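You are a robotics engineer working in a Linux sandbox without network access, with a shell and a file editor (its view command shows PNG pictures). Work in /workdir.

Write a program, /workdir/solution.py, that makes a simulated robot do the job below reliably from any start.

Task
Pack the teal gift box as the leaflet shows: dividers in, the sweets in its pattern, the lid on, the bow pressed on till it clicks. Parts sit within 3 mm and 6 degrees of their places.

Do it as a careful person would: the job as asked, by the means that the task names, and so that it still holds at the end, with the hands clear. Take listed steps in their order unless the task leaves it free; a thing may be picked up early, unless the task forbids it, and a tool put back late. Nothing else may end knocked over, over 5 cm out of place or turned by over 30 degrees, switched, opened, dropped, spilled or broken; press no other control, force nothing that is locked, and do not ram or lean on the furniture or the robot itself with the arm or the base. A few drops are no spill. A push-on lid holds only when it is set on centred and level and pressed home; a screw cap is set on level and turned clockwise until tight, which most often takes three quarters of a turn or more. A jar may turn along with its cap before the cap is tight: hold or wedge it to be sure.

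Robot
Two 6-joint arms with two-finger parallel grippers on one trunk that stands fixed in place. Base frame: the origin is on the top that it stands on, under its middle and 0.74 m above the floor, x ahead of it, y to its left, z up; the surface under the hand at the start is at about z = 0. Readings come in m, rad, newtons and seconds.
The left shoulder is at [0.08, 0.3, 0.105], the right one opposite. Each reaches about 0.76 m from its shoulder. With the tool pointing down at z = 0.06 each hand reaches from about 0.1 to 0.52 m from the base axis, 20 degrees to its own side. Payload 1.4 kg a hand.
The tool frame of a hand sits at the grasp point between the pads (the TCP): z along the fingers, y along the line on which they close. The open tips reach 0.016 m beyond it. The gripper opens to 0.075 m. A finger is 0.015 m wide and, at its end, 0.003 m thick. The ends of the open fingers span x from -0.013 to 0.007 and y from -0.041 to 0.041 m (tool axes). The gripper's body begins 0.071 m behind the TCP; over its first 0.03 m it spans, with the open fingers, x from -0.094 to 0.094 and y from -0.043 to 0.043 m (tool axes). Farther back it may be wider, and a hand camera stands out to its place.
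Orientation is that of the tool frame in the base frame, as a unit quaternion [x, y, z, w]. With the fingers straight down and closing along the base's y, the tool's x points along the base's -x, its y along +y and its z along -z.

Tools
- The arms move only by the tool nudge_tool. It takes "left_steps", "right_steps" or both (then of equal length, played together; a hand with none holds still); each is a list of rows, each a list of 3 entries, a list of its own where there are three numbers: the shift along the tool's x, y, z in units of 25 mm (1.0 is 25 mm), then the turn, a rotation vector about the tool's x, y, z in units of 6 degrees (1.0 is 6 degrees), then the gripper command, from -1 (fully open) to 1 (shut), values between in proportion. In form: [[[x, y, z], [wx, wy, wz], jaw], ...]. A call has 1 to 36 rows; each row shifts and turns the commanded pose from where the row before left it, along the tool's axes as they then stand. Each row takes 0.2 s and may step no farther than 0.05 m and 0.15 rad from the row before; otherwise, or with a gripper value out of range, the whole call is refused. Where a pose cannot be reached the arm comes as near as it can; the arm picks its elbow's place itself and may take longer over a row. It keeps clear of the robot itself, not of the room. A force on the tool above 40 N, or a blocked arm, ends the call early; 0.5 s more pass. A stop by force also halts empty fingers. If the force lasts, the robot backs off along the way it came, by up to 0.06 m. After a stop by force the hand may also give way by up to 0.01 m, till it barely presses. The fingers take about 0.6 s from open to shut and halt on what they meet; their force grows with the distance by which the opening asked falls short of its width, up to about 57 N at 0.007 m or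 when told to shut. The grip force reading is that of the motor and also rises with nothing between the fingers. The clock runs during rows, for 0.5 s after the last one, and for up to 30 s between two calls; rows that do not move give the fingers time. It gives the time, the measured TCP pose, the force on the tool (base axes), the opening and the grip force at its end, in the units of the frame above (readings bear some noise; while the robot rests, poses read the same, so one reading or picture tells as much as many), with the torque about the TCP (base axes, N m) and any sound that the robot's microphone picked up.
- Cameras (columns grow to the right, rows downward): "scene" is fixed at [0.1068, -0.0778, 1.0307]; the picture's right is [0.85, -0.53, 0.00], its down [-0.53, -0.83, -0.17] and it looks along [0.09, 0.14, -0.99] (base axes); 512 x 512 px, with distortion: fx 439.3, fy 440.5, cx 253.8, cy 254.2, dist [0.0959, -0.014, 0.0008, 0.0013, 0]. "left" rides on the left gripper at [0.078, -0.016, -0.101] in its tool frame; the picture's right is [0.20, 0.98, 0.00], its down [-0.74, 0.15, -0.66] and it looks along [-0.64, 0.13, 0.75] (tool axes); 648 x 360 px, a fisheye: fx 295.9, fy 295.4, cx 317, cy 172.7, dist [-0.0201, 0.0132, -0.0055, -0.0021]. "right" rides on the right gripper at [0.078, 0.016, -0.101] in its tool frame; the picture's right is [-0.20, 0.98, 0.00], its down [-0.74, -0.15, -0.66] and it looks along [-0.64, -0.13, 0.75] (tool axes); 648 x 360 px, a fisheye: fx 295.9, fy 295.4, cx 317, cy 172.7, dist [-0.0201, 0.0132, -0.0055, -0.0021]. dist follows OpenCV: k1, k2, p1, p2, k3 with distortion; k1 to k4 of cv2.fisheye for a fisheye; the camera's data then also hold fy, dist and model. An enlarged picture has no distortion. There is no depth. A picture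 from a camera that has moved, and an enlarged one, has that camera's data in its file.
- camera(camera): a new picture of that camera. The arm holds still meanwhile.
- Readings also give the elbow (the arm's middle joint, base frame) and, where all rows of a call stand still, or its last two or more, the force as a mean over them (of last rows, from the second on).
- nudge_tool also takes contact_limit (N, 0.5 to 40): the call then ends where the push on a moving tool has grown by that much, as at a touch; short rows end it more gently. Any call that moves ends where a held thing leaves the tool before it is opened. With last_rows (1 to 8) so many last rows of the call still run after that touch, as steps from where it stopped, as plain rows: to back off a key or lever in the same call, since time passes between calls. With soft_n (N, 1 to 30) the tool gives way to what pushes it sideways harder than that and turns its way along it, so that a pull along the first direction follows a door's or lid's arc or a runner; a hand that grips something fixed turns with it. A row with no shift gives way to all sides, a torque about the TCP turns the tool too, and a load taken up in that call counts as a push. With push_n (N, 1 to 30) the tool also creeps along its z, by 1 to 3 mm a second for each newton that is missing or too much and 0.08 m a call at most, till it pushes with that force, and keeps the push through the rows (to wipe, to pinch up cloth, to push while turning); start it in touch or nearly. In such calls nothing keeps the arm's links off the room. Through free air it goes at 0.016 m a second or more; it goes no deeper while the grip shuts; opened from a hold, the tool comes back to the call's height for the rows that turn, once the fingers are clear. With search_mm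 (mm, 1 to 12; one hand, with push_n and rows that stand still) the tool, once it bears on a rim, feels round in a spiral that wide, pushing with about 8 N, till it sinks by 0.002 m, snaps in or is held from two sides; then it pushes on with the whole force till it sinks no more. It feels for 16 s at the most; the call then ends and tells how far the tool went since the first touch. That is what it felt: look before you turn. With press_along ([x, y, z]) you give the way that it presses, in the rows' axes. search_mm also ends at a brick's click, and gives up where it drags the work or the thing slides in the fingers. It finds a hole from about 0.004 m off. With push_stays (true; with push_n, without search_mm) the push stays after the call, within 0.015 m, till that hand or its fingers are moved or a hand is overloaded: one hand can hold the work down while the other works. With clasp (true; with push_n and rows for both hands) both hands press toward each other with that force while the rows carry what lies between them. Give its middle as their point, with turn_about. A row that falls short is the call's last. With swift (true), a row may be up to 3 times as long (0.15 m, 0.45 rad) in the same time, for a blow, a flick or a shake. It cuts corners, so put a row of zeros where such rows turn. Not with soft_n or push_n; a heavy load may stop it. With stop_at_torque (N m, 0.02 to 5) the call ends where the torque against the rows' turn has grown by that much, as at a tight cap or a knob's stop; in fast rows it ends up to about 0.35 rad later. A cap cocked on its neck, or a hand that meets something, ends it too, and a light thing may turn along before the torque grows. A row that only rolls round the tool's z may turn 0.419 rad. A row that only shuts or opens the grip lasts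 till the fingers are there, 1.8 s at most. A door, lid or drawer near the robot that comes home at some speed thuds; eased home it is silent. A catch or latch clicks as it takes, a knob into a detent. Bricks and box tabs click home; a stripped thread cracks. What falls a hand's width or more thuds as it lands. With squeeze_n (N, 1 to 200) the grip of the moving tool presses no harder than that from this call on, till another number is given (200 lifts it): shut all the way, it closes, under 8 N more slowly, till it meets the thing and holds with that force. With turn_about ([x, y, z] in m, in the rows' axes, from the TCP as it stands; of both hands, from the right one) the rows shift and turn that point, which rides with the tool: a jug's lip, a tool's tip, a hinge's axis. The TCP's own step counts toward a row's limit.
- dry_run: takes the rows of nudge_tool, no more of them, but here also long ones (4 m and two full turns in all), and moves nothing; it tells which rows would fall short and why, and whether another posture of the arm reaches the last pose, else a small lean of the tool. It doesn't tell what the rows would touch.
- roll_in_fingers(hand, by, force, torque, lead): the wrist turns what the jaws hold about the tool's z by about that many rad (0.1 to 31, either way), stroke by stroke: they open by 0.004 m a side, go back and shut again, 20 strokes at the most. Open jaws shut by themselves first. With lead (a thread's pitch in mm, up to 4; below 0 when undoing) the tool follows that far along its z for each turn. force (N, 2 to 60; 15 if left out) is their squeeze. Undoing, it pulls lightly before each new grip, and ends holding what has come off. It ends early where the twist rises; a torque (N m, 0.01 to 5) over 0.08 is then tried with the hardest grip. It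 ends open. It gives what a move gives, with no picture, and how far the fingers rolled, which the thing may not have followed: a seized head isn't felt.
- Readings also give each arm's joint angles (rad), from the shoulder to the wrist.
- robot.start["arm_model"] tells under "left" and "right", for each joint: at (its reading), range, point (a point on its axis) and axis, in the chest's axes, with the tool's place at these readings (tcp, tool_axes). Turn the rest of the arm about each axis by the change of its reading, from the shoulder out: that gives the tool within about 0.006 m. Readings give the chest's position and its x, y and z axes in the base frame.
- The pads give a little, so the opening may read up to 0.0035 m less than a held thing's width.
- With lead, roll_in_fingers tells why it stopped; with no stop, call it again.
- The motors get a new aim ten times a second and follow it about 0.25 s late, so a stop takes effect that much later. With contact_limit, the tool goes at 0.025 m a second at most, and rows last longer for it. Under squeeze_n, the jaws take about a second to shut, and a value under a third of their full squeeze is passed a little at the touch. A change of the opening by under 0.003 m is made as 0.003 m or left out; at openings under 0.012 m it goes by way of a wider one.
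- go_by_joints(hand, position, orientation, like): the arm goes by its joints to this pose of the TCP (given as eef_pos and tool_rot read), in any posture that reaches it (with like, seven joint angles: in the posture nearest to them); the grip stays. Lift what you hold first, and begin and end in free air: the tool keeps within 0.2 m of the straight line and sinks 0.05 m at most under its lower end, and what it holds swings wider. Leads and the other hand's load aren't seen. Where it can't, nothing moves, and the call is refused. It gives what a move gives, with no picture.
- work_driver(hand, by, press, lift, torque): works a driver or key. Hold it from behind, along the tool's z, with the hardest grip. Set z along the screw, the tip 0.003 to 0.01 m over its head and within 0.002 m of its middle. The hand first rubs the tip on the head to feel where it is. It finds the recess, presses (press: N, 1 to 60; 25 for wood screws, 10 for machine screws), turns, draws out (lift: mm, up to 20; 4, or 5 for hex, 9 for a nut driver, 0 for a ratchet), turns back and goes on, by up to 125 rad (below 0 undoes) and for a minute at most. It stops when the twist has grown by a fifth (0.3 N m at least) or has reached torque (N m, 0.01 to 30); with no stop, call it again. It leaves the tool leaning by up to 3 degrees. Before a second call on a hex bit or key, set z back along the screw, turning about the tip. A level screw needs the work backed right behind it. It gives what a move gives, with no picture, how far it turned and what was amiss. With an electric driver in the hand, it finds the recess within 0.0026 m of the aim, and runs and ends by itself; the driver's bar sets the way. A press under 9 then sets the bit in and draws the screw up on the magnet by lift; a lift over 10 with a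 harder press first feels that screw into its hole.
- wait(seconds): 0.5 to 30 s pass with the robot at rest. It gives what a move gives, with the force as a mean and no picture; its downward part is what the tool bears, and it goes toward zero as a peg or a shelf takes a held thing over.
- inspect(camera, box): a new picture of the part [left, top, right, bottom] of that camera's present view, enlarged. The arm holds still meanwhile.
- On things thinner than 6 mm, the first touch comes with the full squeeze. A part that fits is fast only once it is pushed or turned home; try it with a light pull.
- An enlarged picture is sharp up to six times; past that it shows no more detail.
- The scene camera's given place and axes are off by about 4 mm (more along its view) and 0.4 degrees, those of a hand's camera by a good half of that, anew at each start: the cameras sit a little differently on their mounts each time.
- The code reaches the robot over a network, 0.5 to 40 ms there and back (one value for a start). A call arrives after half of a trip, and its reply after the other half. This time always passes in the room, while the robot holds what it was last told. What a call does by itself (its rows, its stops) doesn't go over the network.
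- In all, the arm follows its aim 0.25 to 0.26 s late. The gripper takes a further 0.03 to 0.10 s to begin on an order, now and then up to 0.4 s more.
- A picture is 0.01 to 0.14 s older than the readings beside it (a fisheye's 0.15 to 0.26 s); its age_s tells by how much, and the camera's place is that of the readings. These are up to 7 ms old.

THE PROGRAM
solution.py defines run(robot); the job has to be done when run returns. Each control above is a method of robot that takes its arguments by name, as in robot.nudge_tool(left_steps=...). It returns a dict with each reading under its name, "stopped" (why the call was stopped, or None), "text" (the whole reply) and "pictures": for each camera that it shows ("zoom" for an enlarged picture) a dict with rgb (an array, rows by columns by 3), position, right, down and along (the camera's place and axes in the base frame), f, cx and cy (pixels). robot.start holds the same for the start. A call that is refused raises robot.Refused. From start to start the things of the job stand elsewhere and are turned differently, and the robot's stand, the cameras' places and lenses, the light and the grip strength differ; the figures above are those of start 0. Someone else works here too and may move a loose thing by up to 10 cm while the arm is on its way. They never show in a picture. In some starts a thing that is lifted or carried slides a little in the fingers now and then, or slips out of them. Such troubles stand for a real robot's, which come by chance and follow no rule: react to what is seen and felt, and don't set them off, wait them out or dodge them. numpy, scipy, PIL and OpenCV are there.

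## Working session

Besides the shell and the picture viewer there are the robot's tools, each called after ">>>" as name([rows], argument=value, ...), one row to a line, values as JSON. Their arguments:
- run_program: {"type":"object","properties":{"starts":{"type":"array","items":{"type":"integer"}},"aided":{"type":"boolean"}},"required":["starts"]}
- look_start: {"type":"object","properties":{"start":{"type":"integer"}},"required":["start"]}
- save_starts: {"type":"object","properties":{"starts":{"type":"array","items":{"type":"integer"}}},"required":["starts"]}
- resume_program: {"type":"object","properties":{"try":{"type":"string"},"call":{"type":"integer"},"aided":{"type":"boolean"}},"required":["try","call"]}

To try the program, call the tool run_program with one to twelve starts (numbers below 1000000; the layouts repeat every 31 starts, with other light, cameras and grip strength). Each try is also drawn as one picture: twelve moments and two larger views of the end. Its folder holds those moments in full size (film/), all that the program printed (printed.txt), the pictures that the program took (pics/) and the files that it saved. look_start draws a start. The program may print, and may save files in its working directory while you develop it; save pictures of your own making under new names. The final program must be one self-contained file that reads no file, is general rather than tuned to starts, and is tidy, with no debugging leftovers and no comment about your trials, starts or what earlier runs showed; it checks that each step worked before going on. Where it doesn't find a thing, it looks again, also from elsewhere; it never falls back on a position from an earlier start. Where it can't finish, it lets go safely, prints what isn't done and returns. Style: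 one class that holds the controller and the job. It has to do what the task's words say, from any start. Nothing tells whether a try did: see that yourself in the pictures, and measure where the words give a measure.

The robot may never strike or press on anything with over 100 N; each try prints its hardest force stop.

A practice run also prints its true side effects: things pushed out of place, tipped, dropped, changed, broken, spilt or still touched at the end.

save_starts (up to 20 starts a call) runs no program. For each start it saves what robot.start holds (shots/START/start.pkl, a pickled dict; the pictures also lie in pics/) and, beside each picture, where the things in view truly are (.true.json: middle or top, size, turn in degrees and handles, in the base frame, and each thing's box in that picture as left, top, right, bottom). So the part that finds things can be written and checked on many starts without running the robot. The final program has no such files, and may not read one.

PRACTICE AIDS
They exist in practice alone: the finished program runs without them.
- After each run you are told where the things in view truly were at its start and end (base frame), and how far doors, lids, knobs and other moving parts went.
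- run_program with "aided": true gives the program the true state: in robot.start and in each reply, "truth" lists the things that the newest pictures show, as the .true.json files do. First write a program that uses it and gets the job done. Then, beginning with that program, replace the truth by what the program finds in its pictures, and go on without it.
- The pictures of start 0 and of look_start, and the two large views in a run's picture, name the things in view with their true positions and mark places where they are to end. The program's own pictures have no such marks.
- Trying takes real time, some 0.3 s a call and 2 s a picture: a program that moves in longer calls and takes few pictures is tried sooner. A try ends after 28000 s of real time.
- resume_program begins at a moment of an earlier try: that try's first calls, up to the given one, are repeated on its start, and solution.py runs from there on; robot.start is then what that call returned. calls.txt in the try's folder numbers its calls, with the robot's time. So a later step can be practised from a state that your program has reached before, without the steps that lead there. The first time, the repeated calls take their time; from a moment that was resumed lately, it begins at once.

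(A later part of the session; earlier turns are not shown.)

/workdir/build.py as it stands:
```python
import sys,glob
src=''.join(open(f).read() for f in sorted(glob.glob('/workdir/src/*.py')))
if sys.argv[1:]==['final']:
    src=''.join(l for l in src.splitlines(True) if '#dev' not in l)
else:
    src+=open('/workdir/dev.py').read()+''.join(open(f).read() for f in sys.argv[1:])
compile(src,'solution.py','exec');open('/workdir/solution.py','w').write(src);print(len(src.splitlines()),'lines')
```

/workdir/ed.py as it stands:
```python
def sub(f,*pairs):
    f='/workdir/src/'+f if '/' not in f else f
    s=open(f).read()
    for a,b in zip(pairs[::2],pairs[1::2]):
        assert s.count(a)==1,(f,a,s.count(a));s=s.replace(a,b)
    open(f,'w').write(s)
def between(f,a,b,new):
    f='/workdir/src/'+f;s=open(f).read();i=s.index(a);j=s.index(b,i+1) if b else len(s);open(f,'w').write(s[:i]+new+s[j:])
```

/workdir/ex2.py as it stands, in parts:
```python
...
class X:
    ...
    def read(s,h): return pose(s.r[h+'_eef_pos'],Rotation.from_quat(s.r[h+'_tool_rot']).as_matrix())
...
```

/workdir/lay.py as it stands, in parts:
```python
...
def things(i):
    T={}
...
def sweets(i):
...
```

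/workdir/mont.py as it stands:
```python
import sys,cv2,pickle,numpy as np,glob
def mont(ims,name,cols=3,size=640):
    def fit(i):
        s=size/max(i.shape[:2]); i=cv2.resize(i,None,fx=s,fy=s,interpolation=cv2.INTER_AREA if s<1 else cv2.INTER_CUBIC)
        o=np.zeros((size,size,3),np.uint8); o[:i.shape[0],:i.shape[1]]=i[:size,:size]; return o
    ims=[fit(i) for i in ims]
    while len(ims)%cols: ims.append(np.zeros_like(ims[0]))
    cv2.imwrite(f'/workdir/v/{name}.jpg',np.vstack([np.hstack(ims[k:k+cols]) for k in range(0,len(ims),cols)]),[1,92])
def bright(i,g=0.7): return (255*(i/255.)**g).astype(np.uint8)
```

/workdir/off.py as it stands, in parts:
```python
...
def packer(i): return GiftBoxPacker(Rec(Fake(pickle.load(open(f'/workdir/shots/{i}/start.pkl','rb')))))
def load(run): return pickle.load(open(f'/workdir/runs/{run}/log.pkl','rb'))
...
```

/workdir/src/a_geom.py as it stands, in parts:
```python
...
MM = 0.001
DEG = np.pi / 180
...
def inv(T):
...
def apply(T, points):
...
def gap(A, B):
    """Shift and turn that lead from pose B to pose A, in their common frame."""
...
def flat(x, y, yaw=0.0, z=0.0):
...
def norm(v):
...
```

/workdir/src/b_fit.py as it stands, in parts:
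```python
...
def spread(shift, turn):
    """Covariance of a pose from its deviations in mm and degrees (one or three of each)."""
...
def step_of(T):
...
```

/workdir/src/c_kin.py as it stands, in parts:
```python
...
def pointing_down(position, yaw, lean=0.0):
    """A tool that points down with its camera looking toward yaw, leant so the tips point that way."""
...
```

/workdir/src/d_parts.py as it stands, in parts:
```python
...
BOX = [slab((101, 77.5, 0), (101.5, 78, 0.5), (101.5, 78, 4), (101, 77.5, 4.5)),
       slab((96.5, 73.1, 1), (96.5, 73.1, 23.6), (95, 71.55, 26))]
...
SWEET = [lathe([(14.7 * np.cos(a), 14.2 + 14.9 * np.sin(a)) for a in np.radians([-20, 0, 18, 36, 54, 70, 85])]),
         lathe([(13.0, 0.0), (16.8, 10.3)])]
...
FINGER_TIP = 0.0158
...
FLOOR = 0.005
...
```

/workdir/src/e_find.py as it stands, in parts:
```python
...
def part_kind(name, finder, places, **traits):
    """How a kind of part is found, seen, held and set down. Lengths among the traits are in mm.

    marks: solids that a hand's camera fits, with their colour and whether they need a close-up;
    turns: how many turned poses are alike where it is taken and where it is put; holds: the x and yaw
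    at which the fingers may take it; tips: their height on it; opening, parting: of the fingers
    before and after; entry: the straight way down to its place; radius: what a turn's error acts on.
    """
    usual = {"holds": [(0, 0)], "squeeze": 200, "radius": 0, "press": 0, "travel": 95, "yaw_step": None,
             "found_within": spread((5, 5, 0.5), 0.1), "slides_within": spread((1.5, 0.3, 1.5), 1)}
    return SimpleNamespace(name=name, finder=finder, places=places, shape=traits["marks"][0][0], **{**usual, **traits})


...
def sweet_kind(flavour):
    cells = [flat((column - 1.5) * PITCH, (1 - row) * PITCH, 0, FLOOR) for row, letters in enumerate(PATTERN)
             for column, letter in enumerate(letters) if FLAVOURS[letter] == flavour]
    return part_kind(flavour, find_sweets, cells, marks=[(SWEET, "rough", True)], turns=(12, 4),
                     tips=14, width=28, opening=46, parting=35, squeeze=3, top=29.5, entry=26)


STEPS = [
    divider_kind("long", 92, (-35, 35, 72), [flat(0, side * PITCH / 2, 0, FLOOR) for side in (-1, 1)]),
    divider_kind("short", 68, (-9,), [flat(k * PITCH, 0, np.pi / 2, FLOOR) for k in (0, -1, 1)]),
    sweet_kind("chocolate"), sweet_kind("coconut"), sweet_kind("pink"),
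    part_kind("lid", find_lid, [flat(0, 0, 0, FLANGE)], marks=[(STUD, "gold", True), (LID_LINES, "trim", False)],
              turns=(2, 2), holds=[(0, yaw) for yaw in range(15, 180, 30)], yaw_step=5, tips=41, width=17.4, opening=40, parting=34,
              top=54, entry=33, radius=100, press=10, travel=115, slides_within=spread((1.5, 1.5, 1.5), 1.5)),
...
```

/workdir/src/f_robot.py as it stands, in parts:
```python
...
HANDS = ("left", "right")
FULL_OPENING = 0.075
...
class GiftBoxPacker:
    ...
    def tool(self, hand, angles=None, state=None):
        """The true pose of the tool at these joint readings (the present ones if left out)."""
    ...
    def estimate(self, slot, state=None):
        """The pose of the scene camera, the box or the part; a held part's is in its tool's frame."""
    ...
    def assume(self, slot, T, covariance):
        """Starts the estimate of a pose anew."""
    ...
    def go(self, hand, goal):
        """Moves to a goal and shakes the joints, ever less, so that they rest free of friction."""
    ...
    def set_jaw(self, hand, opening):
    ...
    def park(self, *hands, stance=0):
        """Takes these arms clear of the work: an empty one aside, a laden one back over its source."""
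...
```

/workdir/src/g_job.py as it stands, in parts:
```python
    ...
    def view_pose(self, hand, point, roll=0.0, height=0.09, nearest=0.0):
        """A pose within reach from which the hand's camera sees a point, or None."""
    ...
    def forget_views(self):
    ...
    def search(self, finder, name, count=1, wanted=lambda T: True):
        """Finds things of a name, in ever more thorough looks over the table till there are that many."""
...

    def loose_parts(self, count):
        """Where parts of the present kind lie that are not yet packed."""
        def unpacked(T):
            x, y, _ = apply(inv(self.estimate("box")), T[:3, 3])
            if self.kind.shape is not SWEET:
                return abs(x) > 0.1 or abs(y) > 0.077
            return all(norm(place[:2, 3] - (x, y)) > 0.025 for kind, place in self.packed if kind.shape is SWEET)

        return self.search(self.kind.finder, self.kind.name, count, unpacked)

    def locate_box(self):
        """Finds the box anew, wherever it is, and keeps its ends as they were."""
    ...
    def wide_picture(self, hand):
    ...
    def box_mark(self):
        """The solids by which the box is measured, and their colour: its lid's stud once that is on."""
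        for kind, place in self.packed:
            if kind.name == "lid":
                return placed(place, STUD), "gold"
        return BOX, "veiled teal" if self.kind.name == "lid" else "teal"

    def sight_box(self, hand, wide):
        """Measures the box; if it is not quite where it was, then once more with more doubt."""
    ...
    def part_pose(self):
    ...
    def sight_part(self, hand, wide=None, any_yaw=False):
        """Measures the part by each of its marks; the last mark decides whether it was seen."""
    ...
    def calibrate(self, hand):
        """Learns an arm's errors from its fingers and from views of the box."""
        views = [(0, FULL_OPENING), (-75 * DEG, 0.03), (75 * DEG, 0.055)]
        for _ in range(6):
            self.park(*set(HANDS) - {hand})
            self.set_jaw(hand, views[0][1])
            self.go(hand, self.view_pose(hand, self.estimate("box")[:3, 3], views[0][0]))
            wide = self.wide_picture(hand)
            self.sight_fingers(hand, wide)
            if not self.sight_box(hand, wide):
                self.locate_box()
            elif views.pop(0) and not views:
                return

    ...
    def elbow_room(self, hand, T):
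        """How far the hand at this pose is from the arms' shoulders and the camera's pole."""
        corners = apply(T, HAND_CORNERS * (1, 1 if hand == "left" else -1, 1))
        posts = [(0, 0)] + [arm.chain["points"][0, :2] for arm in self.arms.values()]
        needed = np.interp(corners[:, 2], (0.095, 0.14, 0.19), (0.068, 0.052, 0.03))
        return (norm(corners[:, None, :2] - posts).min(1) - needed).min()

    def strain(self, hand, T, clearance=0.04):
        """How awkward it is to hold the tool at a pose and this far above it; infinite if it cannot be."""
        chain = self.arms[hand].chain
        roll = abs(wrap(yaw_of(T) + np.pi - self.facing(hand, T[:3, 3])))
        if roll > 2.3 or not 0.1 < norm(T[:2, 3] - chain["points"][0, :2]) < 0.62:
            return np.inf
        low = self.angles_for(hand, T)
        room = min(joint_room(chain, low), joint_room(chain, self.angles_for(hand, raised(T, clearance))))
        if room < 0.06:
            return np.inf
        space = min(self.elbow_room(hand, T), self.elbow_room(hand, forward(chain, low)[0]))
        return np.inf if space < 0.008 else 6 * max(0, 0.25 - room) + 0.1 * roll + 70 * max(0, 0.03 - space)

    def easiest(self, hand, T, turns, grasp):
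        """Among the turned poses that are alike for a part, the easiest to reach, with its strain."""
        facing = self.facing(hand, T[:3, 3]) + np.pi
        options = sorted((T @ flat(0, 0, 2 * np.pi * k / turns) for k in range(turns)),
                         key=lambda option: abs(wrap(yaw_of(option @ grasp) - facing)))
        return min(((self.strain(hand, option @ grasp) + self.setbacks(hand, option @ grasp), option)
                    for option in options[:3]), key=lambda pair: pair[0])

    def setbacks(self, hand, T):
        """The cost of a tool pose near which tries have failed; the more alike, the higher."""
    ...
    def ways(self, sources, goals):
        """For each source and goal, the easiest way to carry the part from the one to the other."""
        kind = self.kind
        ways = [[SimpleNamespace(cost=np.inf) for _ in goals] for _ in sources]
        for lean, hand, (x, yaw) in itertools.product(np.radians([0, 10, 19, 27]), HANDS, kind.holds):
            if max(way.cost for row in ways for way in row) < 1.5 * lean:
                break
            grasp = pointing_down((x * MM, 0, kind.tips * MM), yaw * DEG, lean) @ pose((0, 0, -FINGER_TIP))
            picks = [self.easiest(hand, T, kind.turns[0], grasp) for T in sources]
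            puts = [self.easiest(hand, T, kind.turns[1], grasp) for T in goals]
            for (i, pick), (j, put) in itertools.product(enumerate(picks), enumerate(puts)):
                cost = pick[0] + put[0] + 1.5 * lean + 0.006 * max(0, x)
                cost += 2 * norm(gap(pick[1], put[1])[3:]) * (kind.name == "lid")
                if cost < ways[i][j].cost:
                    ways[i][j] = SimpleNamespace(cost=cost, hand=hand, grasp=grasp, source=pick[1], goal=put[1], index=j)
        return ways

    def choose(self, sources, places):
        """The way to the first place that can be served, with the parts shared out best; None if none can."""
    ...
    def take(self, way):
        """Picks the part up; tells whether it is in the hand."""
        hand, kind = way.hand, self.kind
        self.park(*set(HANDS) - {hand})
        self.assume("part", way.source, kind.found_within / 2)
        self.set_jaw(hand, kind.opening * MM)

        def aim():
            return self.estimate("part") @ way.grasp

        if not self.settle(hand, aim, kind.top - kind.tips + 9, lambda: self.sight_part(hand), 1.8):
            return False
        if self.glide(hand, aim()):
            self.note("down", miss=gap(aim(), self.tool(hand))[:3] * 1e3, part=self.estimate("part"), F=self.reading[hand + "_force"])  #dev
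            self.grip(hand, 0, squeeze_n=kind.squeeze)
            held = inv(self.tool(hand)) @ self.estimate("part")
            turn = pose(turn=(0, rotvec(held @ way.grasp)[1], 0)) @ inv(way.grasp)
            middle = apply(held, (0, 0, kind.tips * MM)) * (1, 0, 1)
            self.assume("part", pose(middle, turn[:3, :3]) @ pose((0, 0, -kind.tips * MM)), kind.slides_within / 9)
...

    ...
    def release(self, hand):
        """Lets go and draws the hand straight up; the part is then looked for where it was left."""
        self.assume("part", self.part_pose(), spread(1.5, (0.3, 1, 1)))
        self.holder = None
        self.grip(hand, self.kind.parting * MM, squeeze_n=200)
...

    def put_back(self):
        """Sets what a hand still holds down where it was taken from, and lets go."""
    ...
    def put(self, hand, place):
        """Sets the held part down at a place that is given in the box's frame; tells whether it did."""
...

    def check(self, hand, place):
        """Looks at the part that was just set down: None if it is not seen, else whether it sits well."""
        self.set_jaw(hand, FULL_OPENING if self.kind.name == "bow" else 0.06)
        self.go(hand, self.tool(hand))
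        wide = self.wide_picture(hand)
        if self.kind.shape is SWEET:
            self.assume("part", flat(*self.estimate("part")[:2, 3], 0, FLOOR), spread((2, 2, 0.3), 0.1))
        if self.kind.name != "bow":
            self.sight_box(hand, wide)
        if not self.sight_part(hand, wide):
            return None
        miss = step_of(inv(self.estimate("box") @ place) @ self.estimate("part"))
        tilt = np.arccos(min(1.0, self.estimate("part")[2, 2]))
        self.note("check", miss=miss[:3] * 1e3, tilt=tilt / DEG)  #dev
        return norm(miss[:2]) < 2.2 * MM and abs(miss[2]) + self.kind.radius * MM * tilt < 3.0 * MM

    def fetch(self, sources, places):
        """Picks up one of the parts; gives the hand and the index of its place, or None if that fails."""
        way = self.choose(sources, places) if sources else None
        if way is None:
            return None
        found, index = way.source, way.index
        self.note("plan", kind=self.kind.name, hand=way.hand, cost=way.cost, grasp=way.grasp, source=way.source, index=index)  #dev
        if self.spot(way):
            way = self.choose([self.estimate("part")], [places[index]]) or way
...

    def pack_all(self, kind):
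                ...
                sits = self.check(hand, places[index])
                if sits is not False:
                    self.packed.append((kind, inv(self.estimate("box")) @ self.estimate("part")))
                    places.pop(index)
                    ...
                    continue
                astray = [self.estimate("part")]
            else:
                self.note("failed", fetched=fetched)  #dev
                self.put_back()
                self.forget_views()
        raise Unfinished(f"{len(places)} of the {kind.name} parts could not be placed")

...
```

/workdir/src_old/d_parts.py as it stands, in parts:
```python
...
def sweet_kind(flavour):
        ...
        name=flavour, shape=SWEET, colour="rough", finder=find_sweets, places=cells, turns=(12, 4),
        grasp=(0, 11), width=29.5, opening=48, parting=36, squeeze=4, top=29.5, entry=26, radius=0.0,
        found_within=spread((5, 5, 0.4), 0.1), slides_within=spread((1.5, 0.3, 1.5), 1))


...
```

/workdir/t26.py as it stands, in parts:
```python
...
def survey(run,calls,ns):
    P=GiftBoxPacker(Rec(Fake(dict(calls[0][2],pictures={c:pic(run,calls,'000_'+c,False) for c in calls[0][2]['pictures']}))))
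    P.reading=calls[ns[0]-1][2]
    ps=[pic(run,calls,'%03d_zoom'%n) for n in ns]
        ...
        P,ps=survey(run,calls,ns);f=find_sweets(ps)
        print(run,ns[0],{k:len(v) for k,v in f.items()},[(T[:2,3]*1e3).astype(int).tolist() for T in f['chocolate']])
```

```bash
cd /workdir && sed -i 's/P.reading=calls\[ns\[0\]-1\]\[2\]/P.reading=[c[2] for c in calls[:ns[0]] if "left_joint angles" in c[2]][-1]/' t26.py && python t26.py 012_start35 012_start38 012_start53 013_start31 | cut -c1-170; cat > t14.py <<'E'
exec(open('off.py').read());exec(open('lay.py').read())
import time
for i in map(int,sys.argv[1:]) if sys.argv[1:] else range(31):
    p=packer(i);T=things(i);b=T[0];p.assume('box',flat(*b['centre'][:2],b['yaw']*DEG),spread(1,1));S=sweets(i);line='';t0=time.time()
    for kind in STEPS[:5]:
        p.kind=kind
        if kind.shape is SWEET: k=['chocolate','coconut','pink'].index(kind.name);src=[flat(*xy,0,.004) for xy in S[4*k:4*k+4]]
        else: src=[flat(*t['centre'][:2],t['yaw']*DEG,.008) for t in T if kind.name+' div' in t['name']]
        places=list(kind.places)
        while places:
            w=p.choose(src,places)
            if w is None: line+=' XXXX'*len(places);break
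            lean=np.degrees(np.arccos(-w.grasp[2,2]));x=(w.grasp@(0,0,FINGER_TIP,1))[0]*1e3
            line+=' %s%.1f%s'%(w.hand[0],w.cost,('/%d'%round(lean) if lean>1 else '')+('@%d'%round(x) if x>1 else ''))
            places.pop(w.index);src=[s for s in src if norm(s[:2,3]-w.source[:2,3])>.005]
        line+=' |'
    print(i,line,'%.0fs'%(time.time()-t0),flush=True)
E
(python t14.py $(seq 0 15) > a1.txt &  python t14.py $(seq 16 30) > a2.txt; wait); cat a1.txt a2.txt
```

```text
012_start35 3 {'chocolate': 4, 'coconut': 4, 'pink': 4} [[193, -46], [198, -164], [195, -106], [190, 13]]
012_start38 3 {'chocolate': 4, 'coconut': 4, 'pink': 4} [[232, -107], [230, -226], [231, -167], [229, -286]]
012_start53 3 {'chocolate': 4, 'coconut': 4, 'pink': 4} [[220, -339], [201, -395], [238, -281], [181, -449]]
013_start31 2 {'chocolate': 4, 'coconut': 4, 'pink': 4} [[177, -285], [174, -226], [165, -107], [169, -166]]
013_start31 36 {'chocolate': 4, 'coconut': 4, 'pink': 4} [[177, -285], [174, -226], [165, -107], [169, -166]]
013_start31 45 {'chocolate': 0, 'coconut': 0, 'pink': 1} []
013_start31 136 {'chocolate': 4, 'coconut': 4, 'pink': 4} [[177, -285], [174, -226], [165, -107], [169, -166]]
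013_start31 145 {'chocolate': 0, 'coconut': 0, 'pink': 1} []
0  l1.4@72 l0.4 | l0.5 l1.1 l0.2 | r1.5/27 r0.8/10 r0.1 l0.4/10 | r0.7 r0.2 r0.3/10 r0.2 | r0.2 r0.0 r0.1 r0.0 | 6s
1  l0.2 l0.2 | l0.2 l0.2 l1.1 | r0.6/19 r0.2 r1.8/10 r0.9/19 | r0.3 r0.5/19 r0.0 r0.2 | r0.1 r0.2 r0.0 r0.2 | 5s
2  l0.3 l0.3 | l0.2 l0.2 l0.2 | r0.4/10 r0.5 r0.6/19 r0.3/10 | r0.1 r0.3/10 r0.7 r0.3/10 | r0.3 r0.3/10 r0.3/10 r0.3/10 | 5s
3  l0.3 l0.4@35 | l0.3 l0.5 l0.4/10 | r0.1 r0.1 r0.1 XXXX | r0.9 r0.3 r0.1 r0.1 | r0.4/10 r0.3/10 r0.3/10 r0.3/10 | 5s
4  l0.1 l0.3@35 | l0.2 l0.2 l0.2 | l0.3/10 l0.1 l0.1 XXXX | l0.3/10 r0.7/27 l0.7 l0.4/10 | r0.8/27 l0.5/19 l0.2 l0.3/10 | 7s
5  l0.4@35 l0.3 | l0.1 l0.1 l0.1 | r0.2 r0.0 r0.3/10 r0.1 | r0.0 r0.1 r0.1 r0.2 | r0.3/10 r0.3/10 r0.1 r0.3 | 3s
6  l0.3@35 l0.8/10@72 | l0.2 l0.2 l0.3 | r0.2 r0.5 r0.2 r0.7 | r0.1 r0.1 r0.1 r0.0 | r0.1 r0.0 r0.0 r0.0 | 4s
7  l0.3 l0.4@35 | l0.2 l0.2 l0.2 | r0.2 l0.4/10 r0.2 l0.6/19 | r0.3/10 r0.2 l0.5/19 r0.5/19 | r0.5/19 r0.3/10 r0.5/19 r0.3/10 | 7s
8  l0.4@35 l0.4@35 | l0.2 l0.2 l0.6 | r0.1 r0.3 r0.3/10 r0.2 | r0.1 r0.1 r0.7/19 r0.1 | r0.0 r0.1 r0.0 r0.2 | 3s
9  l0.3@35 l0.2 | l0.3 l0.3 l0.3 | r0.1 r0.3/10 r0.2 l0.6/19 | r0.1 r0.1 r0.6/19 r0.5/10 | r0.3/10 r0.2 r0.3/10 r0.4/10 | 5s
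10  l0.4@35 l0.3 | l0.7 l0.2 XXXX | l0.0 l0.3/10 l0.1 XXXX | l0.3/10 l0.8/10 r0.6/19 l0.3 | l0.5/19 l0.9 l0.3/10 XXXX | 8s
11  l0.2 l0.2 | l0.2 l0.2 l0.5/10 | r0.4/10 r0.1 r0.1 r0.1 | r0.1 r0.1 r0.1 r0.1 | r0.1 r0.1 r0.1 r0.1 | 3s
12  l0.3@35 l0.2 | l0.2 l0.2 l0.2 | l0.3 l0.1 l0.3/10 XXXX | l0.4/10 l0.5 l0.5/19 r0.8/27 | l1.8/27 l0.6/19 l0.8/27 l1.1/10 | 8s
13  l0.2 l0.2 | l0.2 l0.2 l0.3 | r0.4/10 r0.5 r0.3 r0.1 | r0.3/10 r0.3/10 r0.1 r0.1 | r0.1 r0.1 r0.1 r0.0 | 3s
14  l0.2 l0.2 | l0.1 l0.1 l0.1 | l0.3/10 l0.0 l0.1 l0.0 | l0.3/10 l0.0 l0.0 l0.1 | l0.4/10 l0.3/10 l0.0 l0.2 | 3s
15  l0.2 l0.4@35 | l0.2 l0.2 l0.1 | r0.3/10 l0.8 l0.1 l0.3/10 | l0.1 r0.4/10 l0.3/10 l0.1 | l0.1 r0.7/19 l0.4/10 l0.3/10 | 6s
16  l0.3 l0.5@35 | l0.2 l0.2 l0.2 | r1.0 r0.4/10 r0.8 r0.1 | r0.1 r0.2 r0.1 r0.1 | r0.2 r0.1 r0.1 r0.1 | 4s
17  l0.2 l0.4@35 | l0.2 l0.2 l1.1/27 | r0.0 r1.7/27 r0.6 r1.1 | r0.0 r0.1 r0.7 r0.2 | r0.2 r0.0 r0.0 r0.2 | 6s
18  l0.2@35 l0.1 | l0.2 l0.2 XXXX | l0.2 l0.1 l0.3/10 XXXX | l0.1 l0.3/10 l1.3/19 XXXX | l1.1/27 l0.3/10 l0.7 l0.7/19 | 8s
19  l0.2 l0.2 | l0.7 l0.6 l0.1 | l2.1 l0.1 l0.0 l0.1 | l1.6/10 l0.0 l0.1 l0.0 | l0.7 l0.0 l0.0 l0.3/10 | 4s
20  l0.2 l0.2 | l0.3 l0.3 l0.3 | l0.3/10 r0.7 l0.5/19 r1.1/27 | r0.5/10 l0.5/19 r0.5/19 l0.3/10 | r0.3/10 r0.7/27 r0.5/19 l0.3/10 | 8s
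21  l0.1 r0.6/19 | l0.3 l0.3 l0.3 | r0.1 r1.9/10 r0.1 r0.1 | r0.1 r0.1 r0.6 r0.1 | r0.1 r0.5 r0.1 XXXX | 5s
22  l0.2 l0.2 | l0.1 l0.4 l0.1 | r0.6/19 r0.0 r0.1 r0.0 | r0.1 r0.1 r0.0 r0.0 | r0.1 r0.0 r0.0 r0.0 | 2s
23  l0.6@72 l0.4@35 | l0.2 l0.2 l0.2 | r0.1 r0.1 r0.3/10 r0.1 | r0.1 r0.4/10 r0.1 r0.1 | r0.3/10 r0.3/10 r0.3/10 r0.3/10 | 3s
24  l0.2 l0.3@35 | l0.2 l0.2 l0.1 | r0.3/10 l0.4/10 l0.3/10 XXXX | r0.6/19 r0.6/19 l1.2/10 l0.6/19 | r2.2/27 r0.8/27 l0.6/19 l0.8/27 | 8s
25  l0.2 l0.3@35 | l0.2 l0.2 l0.2 | r0.3 l0.3/10 r0.4/10 l0.6/19 | r0.4/10 r0.4/10 l0.3/10 l0.6/19 | r0.6/19 r0.5/10 l0.3/10 r0.6/19 | 8s
26  l0.5@35 l1.0@72 | l0.2 l0.4 l0.2 | r0.5/10 r0.2 r0.5/10 r0.1 | r0.1 r0.2 r0.1 r0.1 | r0.1 r0.1 r0.1 r0.1 | 3s
27  l0.2 l0.4@35 | l0.2 l0.2 l0.3 | r0.3 r1.2/19 r0.6/19 r0.3/10 | r0.1 r0.3/10 r0.2 r0.3/10 | r0.1 r0.3/10 r0.2 r0.5/19 | 5s
28  l0.7/10@35 l0.3 | l0.4 l0.2 l0.5/10 | r0.1 r0.2 r0.1 r0.3 | r0.1 r0.0 r0.1 r0.1 | r0.1 r0.1 r0.1 r0.1 | 3s
29  l0.2 l0.2 | l0.3 l0.3 l0.3 | r0.6/19 r0.1 r0.2 r0.1 | r0.3/10 r0.3/10 r0.1 r0.1 | r0.1 r0.2 r0.1 r0.1 | 3s
30  l0.1 l0.1 | l0.2 l0.2 l0.2 | l0.4/10 l0.1 l0.6/19 l1.5 | l0.3/10 l0.6/19 r0.8/27 l0.2 | r0.8/27 l0.6/19 l0.4/10 l0.8/27 | 8s
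```

```bash
cd /workdir && python - <<'E'
from ed import *
sub('e_find.py','(-9,),','(-9, 37),','turns=(12, 4)','turns=(12, 8)','parting=35','parting=34')
sub('g_job.py','for option in options[:3])','for option in options[:4])')
E
python build.py; sed -i "s/if w is None: line+=' XXXX'\*len(places);break/if w is None: line+=' XXXX%s>%s'%([(s[:2,3]*1e3).astype(int).tolist() for s in src],[(apply(p.estimate('box'),s[:3,3])[:2]*1e3).astype(int).tolist() for s in places]);break/" t14.py;  (python t14.py 3 4 10 12 > a1.txt &  python t14.py 18 21 24 0 17 > a2.txt; wait); cat a1.txt a2.txt
```

```text
1517 lines
3  l0.3 l0.4@35 | l0.3 l0.5 l0.4/10 | r0.6/19 r0.0 r0.1 r0.1 | r0.2 r0.1 r0.0 r0.0 | r0.3/10 r0.3/10 r0.3/10 r0.4/10 | 4s
4  l0.1 l0.3@35 | l0.2 l0.2 l0.2 | l0.5/19 l1.1 l0.3/10 l0.1 | r0.7/19 l0.4/10 l0.7 l0.3/10 | r0.7/27 l0.3/10 l0.1 l0.5/19 | 9s
10  l0.4@35 l0.3 | l0.4@37 l0.3@37 l0.2 | l0.0 l0.3/10 l0.1 XXXX[[152, -172]]>[[164, 310]] | l0.3/10 l0.3/10 r0.6/19 l0.3 | l0.5/19 l0.4 l0.3/10 XXXX[[270, -193]]>[[162, 263]] | 10s
12  l0.3@35 l0.2 | l0.2 l0.2 l0.2 | l0.1 l0.3/10 l0.2 XXXX[[263, -137]]>[[168, 263]] | l0.3/10 l0.4 l0.5/19 r0.7/27 | l0.7/27 l0.3/10 l0.6/19 r1.3/27 | 11s
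18  l0.2@35 l0.1 | l0.2 l0.2 l0.5@37 | l0.1 l0.2 l0.3/10 XXXX[[339, -117]]>[[161, 312]] | l0.3/10 l0.5/19 l0.1 XXXX[[396, -98]]>[[168, 266]] | l1.1/27 l0.3/10 l0.3 l0.6/19 | 9s
21  l0.1 r0.6/19 | l0.3 l0.3 l0.3 | r0.0 r0.0 r0.0 XXXX[[305, -236]]>[[105, -1]] | r0.1 r0.0 r0.0 r0.0 | r0.8/19 r0.0 r0.1 r0.0 | 6s
24  l0.2 l0.3@35 | l0.2 l0.2 l0.1 | r0.3/10 l0.3/10 l0.3 XXXX[[337, -180]]>[[165, 274]] | r0.6/19 r0.5/19 l1.1/10 l0.6/19 | r2.2/27 r0.7/27 l0.6/19 l0.7/27 | 11s
0  l1.4@72 l0.4 | l0.4@37 l0.5@37 l0.2 | r1.5/27 r0.8/10 r0.1 l0.3/10 | l0.6/19 l0.8/19 r0.3/10 r0.3 | l0.6/19 r0.0 r0.2 r0.0 | 8s
17  l0.2 l0.4@35 | l0.2 l0.2 l1.1/27 | r0.4 r1.7/27 r0.4/10 r1.7 | r0.0 r0.1 l0.8/27 r0.2 | r1.0 r0.0 r0.0 r0.3/10 | 9s
```

```bash
cd /workdir && cat > e10.py <<'E'

def experiment(p):
    R=p.robot._r;hand='left';arm=p.arms[hand];foot=arm.chain['points'][0];res=[]
    p.park('right')
    def row(A,B):
        s=step_of(inv(A)@B);return [(s[:3]/0.025).tolist(),(s[3:]/(6*DEG)).tolist(),0.0]
    rs=np.arange(0.21,0.04,-0.005)[:33]
    def scan(key,P,roll):
        Ts=[arm.command,P(0.25,roll/2),P(0.25,roll)]+[P(r,roll) for r in rs]
        try: r=R.dry_run(left_steps=[row(A,B) for A,B in zip(Ts,Ts[1:])])
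        except Exception as e: r={'text':'REF '+str(e)}
        res.append(key+(r['text'],))
    for bearing in (-25,5,30):
      for lean in (0,-10,-20):
        for z in (0.032,0.06,0.09):
          for roll in (-50,-40,0,10,20,30,40,50,65):
            b=bearing*DEG
            scan((bearing,lean,z,roll),lambda r,rl: pointing_down((foot[0]+r*np.cos(b),foot[1]+r*np.sin(b),z),b+rl*DEG,lean*DEG),roll)
    for y in (0,40):
      for z in (0.032,0.09):
        for roll in (-150,-120,-90,-60,-30,0,20):
            scan((1000+y,0,z,roll),lambda r,rl: pointing_down((r,y*MM,z),rl*DEG),roll)
    pickle.dump(res,open('map.pkl','wb'))
E
python build.py e10.py
```

```text
1540 lines
```

>>> run_program(starts=[38])

```text
start 38: the program ran to its end; ended at 12 s after 272 calls; force stops 0; side effects: none; picture: runs/019_start38/film.png
truly, at the start (base frame, m): teal gift box middle [0.228, 0.124, 0.013], turned 77.0 degrees; long divider middle [0.184, 0.367, 0.017], turned -87.0 degrees; long divider middle [0.219, 0.369, 0.017], turned -87.0 degrees; short divider middle [0.253, 0.371, 0.017], turned -87.0 degrees; short divider middle [0.288, 0.373, 0.017], turned -87.0 degrees; short divider middle [0.323, 0.375, 0.017], turned -87.0 degrees; chocolate sweet middle [0.239, -0.107, 0.019], turned -91.0 degrees; chocolate sweet middle [0.238, -0.167, 0.019], turned -54.0 degrees; chocolate sweet middle [0.237, -0.227, 0.019], turned -17.0 degrees; chocolate sweet middle [0.236, -0.287, 0.019], turned 20.0 degrees; coconut sweet middle [0.299, -0.108, 0.019], turned -54.0 degrees; coconut sweet middle [0.298, -0.168, 0.019], turned -17.0 degrees; coconut sweet middle [0.297, -0.228, 0.019], turned 20.0 degrees; coconut sweet middle [0.296, -0.288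, 0.019], turned 57.0 degrees; pink sweet middle [0.359, -0.109, 0.019], turned -17.0 degrees; pink sweet middle [0.358, -0.169, 0.019], turned 20.0 degrees
truly, at the end (base frame, m): teal gift box middle [0.228, 0.124, 0.013], turned 77.0 degrees; long divider middle [0.184, 0.367, 0.017], turned -87.0 degrees; long divider middle [0.219, 0.369, 0.017], turned -87.0 degrees; short divider middle [0.253, 0.371, 0.017], turned -87.0 degrees; short divider middle [0.288, 0.373, 0.017], turned -87.0 degrees; short divider middle [0.323, 0.375, 0.017], turned -87.0 degrees; chocolate sweet middle [0.239, -0.107, 0.019], turned -91.0 degrees; chocolate sweet middle [0.238, -0.167, 0.019], turned -54.0 degrees; chocolate sweet middle [0.237, -0.227, 0.019], turned -17.0 degrees; chocolate sweet middle [0.236, -0.287, 0.019], turned 20.0 degrees; coconut sweet middle [0.299, -0.108, 0.019], turned -54.0 degrees; coconut sweet middle [0.298, -0.168, 0.019], turned -17.0 degrees; coconut sweet middle [0.297, -0.228, 0.019], turned 20.0 degrees; coconut sweet middle [0.296, -0.288, 0.019], turned 57.0 degrees; pink sweet middle [0.359, -0.109, 0.019], turned -17.0 degrees; pink sweet middle [0.358, -0.169, 0.019], turned 20.0 degrees
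real 92 s cpu 2
```

```bash
cd /workdir && cat > t.py <<'E'
import pickle,re,numpy as np,collections
res=pickle.load(open('runs/019_start38/map.pkl','rb'))
rs=np.arange(0.21,0.04,-0.005)[:33]
tab=collections.defaultdict(list)
for b,l,z,roll,t in res:
    m=re.search(r'\(row (\d+): ([^;]*);',t)
    if not m: s='ok' if 'REF' not in t else 'REF'
    else:
        k=int(m[1])-3
        s=('%.0f'%(rs[k]*1e3) if k>=0 else '--')+('' if 'body' in m[2] else 'j'+m[2][6] if 'joint' in m[2] else '?')
    tab[b,l,z].append(s)
for k,v in tab.items(): print('%d %d %.3f:'%k,' '.join(v))
E
python t.py
```

```text
-25 0 0.032: 105 125 155 135 110 80 90 100 115
-25 0 0.060: 105 115 140 120 85 80 90 100 115
-25 0 0.090: 100 90 110 80 70 80 90 95 110
-25 -10 0.032: 105 125 135 120 95 75 75 90 110
-25 -10 0.060: 95 110 115 105 75 75 85 95 110
-25 -10 0.090: 95 90 95 75 70 80 90 95 105
-25 -20 0.032: 105 115 110 100 85 70 60 75 95
-25 -20 0.060: 90 95 100 85 65 65 75 85 105
-25 -20 0.090: 95 90 85 70 70 80 90 95 100
5 0 0.032: 105 125 155 135 110 80 90 100 115
5 0 0.060: 105 115 140 120 85 80 90 100 115
5 0 0.090: 100 90 110 85 70 80 85 95 105
5 -10 0.032: 105 125 135 115 95 75 75 90 110
5 -10 0.060: 95 105 115 105 70 75 85 95 110
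5 -10 0.090: 95 90 95 75 70 80 90 95 105
5 -20 0.032: 105 115 110 100 85 70 65 75 95
5 -20 0.060: 90 95 95 85 65 65 75 85 100
5 -20 0.090: 95 90 85 70 70 80 85 95 100
30 0 0.032: 105 125 155 135 110 95 100 100 115
30 0 0.060: 105 115 140 120 85 90 90 100 115
30 0 0.090: 100 90 110 80 70 80 85 95 105
30 -10 0.032: 105 125 135 115 95 95 100 100 110
30 -10 0.060: 95 110 115 100 85 90 90 95 110
30 -10 0.090: 95 90 95 75 70 80 90 95 105
30 -20 0.032: 105 110 110 100 85 90 95 100 105
30 -20 0.060: 85 95 95 85 90 90 90 90 100
30 -20 0.090: 95 90 85 70 70 80 85 95 100
1000 0 0.032: 140 105 95 90 80 95 55
1000 0 0.090: 110 75 70 65 60 80 ok
1040 0 0.032: 115 125 95 85 75 90 90
1040 0 0.090: 85 95 65 60 55 70 70
```

```bash
cd /workdir && python - <<'E'
from ed import *
sub('e_find.py','turns=(12, 8)','turns=(24, 24)')
sub('g_job.py','posts = [(0, 0)] +','posts = [(-0.035, 0)] +',
'''        if roll > 2.3 or not 0.1 < norm(T[:2, 3] - chain["points"][0, :2]) < 0.62:
            return np.inf
''','''        space = self.elbow_room(hand, T)
        if roll > 2.3 or space < 0.008 or not 0.08 < norm(T[:2, 3] - chain["points"][0, :2]) < 0.62:
            return np.inf
''','space = min(self.elbow_room(hand, T), self','space = min(space, self',
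'''        return min(((self.strain(hand, option @ grasp) + self.setbacks(hand, option @ grasp), option)
                    for option in options[:4]), key=lambda pair: pair[0])
''','''        best = (np.inf, options[0])
        for option in options[:max(2, turns // 2)]:
            cost = self.strain(hand, option @ grasp) + self.setbacks(hand, option @ grasp)
            best = min(best, (cost, option), key=lambda pair: pair[0])
            if cost < 0.15:
                break
        return best
''','''        for lean, hand, (x, yaw) in itertools.product(np.radians([0, 10, 19, 27]), HANDS, kind.holds):
            if max(way.cost for row in ways for way in row) < 1.5 * lean:
                break
''','''        for lean, hand, (x, yaw) in itertools.product(np.radians([0, 10, -10, 19, -19, 27]), HANDS, kind.holds):
            toll = 1.5 * abs(lean) + 0.006 * max(0, x)
            if max(way.cost for row in ways for way in row) < toll or (lean < 0 and x > 50):
                continue
''','''                cost = pick[0] + put[0] + 1.5 * lean + 0.006 * max(0, x)
                cost += 2 * norm''','''                cost = pick[0] + put[0] + toll + 2 * norm''')
E
python build.py;  (python t14.py 3 4 10 12 > a1.txt &  python t14.py 18 21 24 0 17 > a2.txt; wait); cat a1.txt a2.txt
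```

```text
1523 lines
3  l0.3 l0.4@35 | l0.3 l0.4/10 l0.3/10 | r0.1 r0.0 r0.0 r0.0 | r0.0 r0.0 r0.2 r0.0 | r0.3/10 r0.3/10 r0.3/10 r0.2 | 5s
4  l0.1 l0.3@35 | l0.2 l0.2 l0.2 | l0.3/10 l0.7/10 l0.5/19 l0.0 | r0.6/19 l0.3/10 l0.2 l0.0 | r0.7/27 l0.3/10 l0.2 l0.5/19 | 23s
10  l0.4@35 l0.3 | l0.4@37 l0.3@37 l0.2 | l0.3/10 l0.5/19 l1.2/19 l0.0 | l0.0 l0.3/10 r0.5/19 l0.4 | l0.5/19 l0.3/10 r0.7/27 l1.2/10 | 18s
12  l0.3@35 l0.2 | l0.2 l0.2 l0.2 | l0.1 l0.3/10 l0.9/19 l0.5/19 | l0.3/10 l0.2 l0.5/19 r0.7/27 | l0.5/19 l0.3/10 l0.7/27 r1.2/27 | 24s
18  l0.2@35 l0.1 | l0.2 l0.2 l0.5@37 | l0.3/10 l0.2 l0.6/19 l1.2/19 | l0.5/19 l0.7/27 l1.0/19 l0.2 | l1.0/27 l0.3/10 l0.6/19 l0.1 | 23s
21  l0.1 r0.6/19 | l0.3 l0.3 l0.3 | r0.0 r0.6/19 r0.0 r0.0 | r0.0 r0.0 r0.0 r0.0 | r0.1 r0.0 r0.0 r0.0 | 5s
24  l0.2 l0.3@35 | l0.2 l0.2 l0.1 | r0.3/10 l1.3/10 l0.6/19 l0.3/10 | r0.5/19 r0.5/19 l0.3/10 l0.5/19 | r1.7/27 r0.7/27 l0.6/19 l0.7/27 | 28s
0  l1.4@72 l0.4 | l0.3 l0.5@37 l0.2 | r0.7/10 r0.3/10 r0.1 l0.3/10 | r0.0 r0.0 r0.3/10 r0.2 | r0.2 r0.0 r0.1 r0.0 | 10s
17  l0.2 l0.4@35 | l0.2 l0.2 l0.2 | r0.1 r0.9/19 r0.3/10 r0.2 | r0.0 r0.2 r0.0 r0.2 | r0.0 r0.0 r0.0 r0.3 | 8s
```

```bash
cd /workdir && python - <<'E'
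from ed import *
between('g_job.py','    def check(','    def fetch(','''    def check(self, hand, place):
        """Looks at the part that was just set down: None if it is not seen, else whether it sits well."""
        kind, left_at = self.kind, inv(self.estimate("box")) @ self.estimate("part")
        if kind.shape is SWEET:
            left_at = flat(*left_at[:2, 3], 0, FLOOR)
        self.set_jaw(hand, FULL_OPENING if kind.name == "bow" else 0.06)
        self.go(hand, self.tool(hand))
        for attempt, roll in enumerate((0, 50, -50)):
            if attempt:
                self.go(hand, self.view_pose(hand, apply(self.estimate("box"), place[:3, 3]), roll * DEG,
                                             place[2, 3] + (kind.top + 35) * MM))
            wide = self.wide_picture(hand)
            if not self.sight_box(hand, wide):
                self.locate_box()
                continue
            self.assume("part", self.estimate("box") @ left_at, (1 + 3 * attempt) * kind.lands_within)
            if self.sight_part(hand, wide):
                miss = step_of(inv(self.estimate("box") @ place) @ self.estimate("part"))
                tilt = np.arccos(min(1.0, self.estimate("part")[2, 2]))
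                self.note("check", miss=miss[:3] * 1e3, tilt=tilt / DEG)  #dev
                return norm(miss[:2]) < 2.2 * MM and abs(miss[2]) + kind.radius * MM * tilt < 3.0 * MM
        return None

''')
sub('g_job.py','''                if sits is not False:
''','''                if sits or (sits is None and kind.name == "bow"):
''','''                astray = [self.estimate("part")]
            else:
                self.note("failed", fetched=fetched)  #dev
                self.put_back()
                self.forget_views()
''','''                if sits is False:
                    astray = [self.estimate("part")]
                    continue
            self.note("failed", fetched=fetched)  #dev
            self.put_back()
            self.forget_views()
''','''        self.assume("part", self.part_pose(), spread(1.5, (0.3, 1, 1)))
''','''        self.assume("part", self.part_pose(), self.kind.lands_within)
''','''        self.set_jaw(hand, kind.opening * MM)

''','''        self.set_jaw(hand, (kind.parting + 2 if self.in_box(way.source) else kind.opening) * MM)

''','''    def loose_parts(self, count):''','''    def in_box(self, T):
        return (np.abs(apply(inv(self.estimate("box")), T[:3, 3])[:2]) < (0.1, 0.077)).all()

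    def loose_parts(self, count):''','''            x, y, _ = apply(inv(self.estimate("box")), T[:3, 3])
            if self.kind.shape is not SWEET:
                return abs(x) > 0.1 or abs(y) > 0.077
            return all(norm(place[:2, 3] - (x, y)) > 0.025 for kind, place in self.packed if kind.shape is SWEET)
''','''            if self.kind.shape is not SWEET:
                return not self.in_box(T)
            return all(norm(gap(self.estimate("box") @ place, T)[:2]) > 0.025
                       for kind, place in self.packed if kind.shape is SWEET)
''','''        return BOX, "veiled teal" if self.kind.name == "lid" else "teal"
''','''        return BOX, "veiled teal" if self.kind.name == "lid" else "teal"
''','''        if self.kind.name != "bow":
            self.sight_box(hand, wide)
''' if 0 else '''            if not self.sight_box(hand, wide):
                self.locate_box()
                continue
''','''            if kind.name != "bow" and not self.sight_box(hand, wide):
                self.locate_box()
                continue
''')
sub('e_find.py','''"slides_within": spread((1.5, 0.3, 1.5), 1)}''','''"slides_within": spread((1.5, 0.3, 1.5), 1),
             "lands_within": spread(1.5, (0.3, 1, 1))}''','top=29.5, entry=26)','top=29.5, entry=26,\n                     lands_within=spread((2, 2, 0.3), 0.1), slides_within=spread((1.2, 0.3, 1.2), (1, 4, 1)))')
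E
python build.py; grep -n "stud\|STUD" src/*.py | head -20
```

```text
1536 lines
src/d_parts.py:59:STUD = [lathe([(9, 38.1), (9, 52), (7.55, 54.2)], 12)]
src/e_find.py:92:    """The lid is clear, so it is found by its gold stud."""
src/e_find.py:166:    part_kind("lid", find_lid, [flat(0, 0, 0, FLANGE)], marks=[(STUD, "gold", True), (LID_LINES, "trim", False)],
src/g_job.py:112:        """The solids by which the box is measured, and their colour: its lid's stud once that is on."""
src/g_job.py:115:                return placed(place, STUD), "gold"
```

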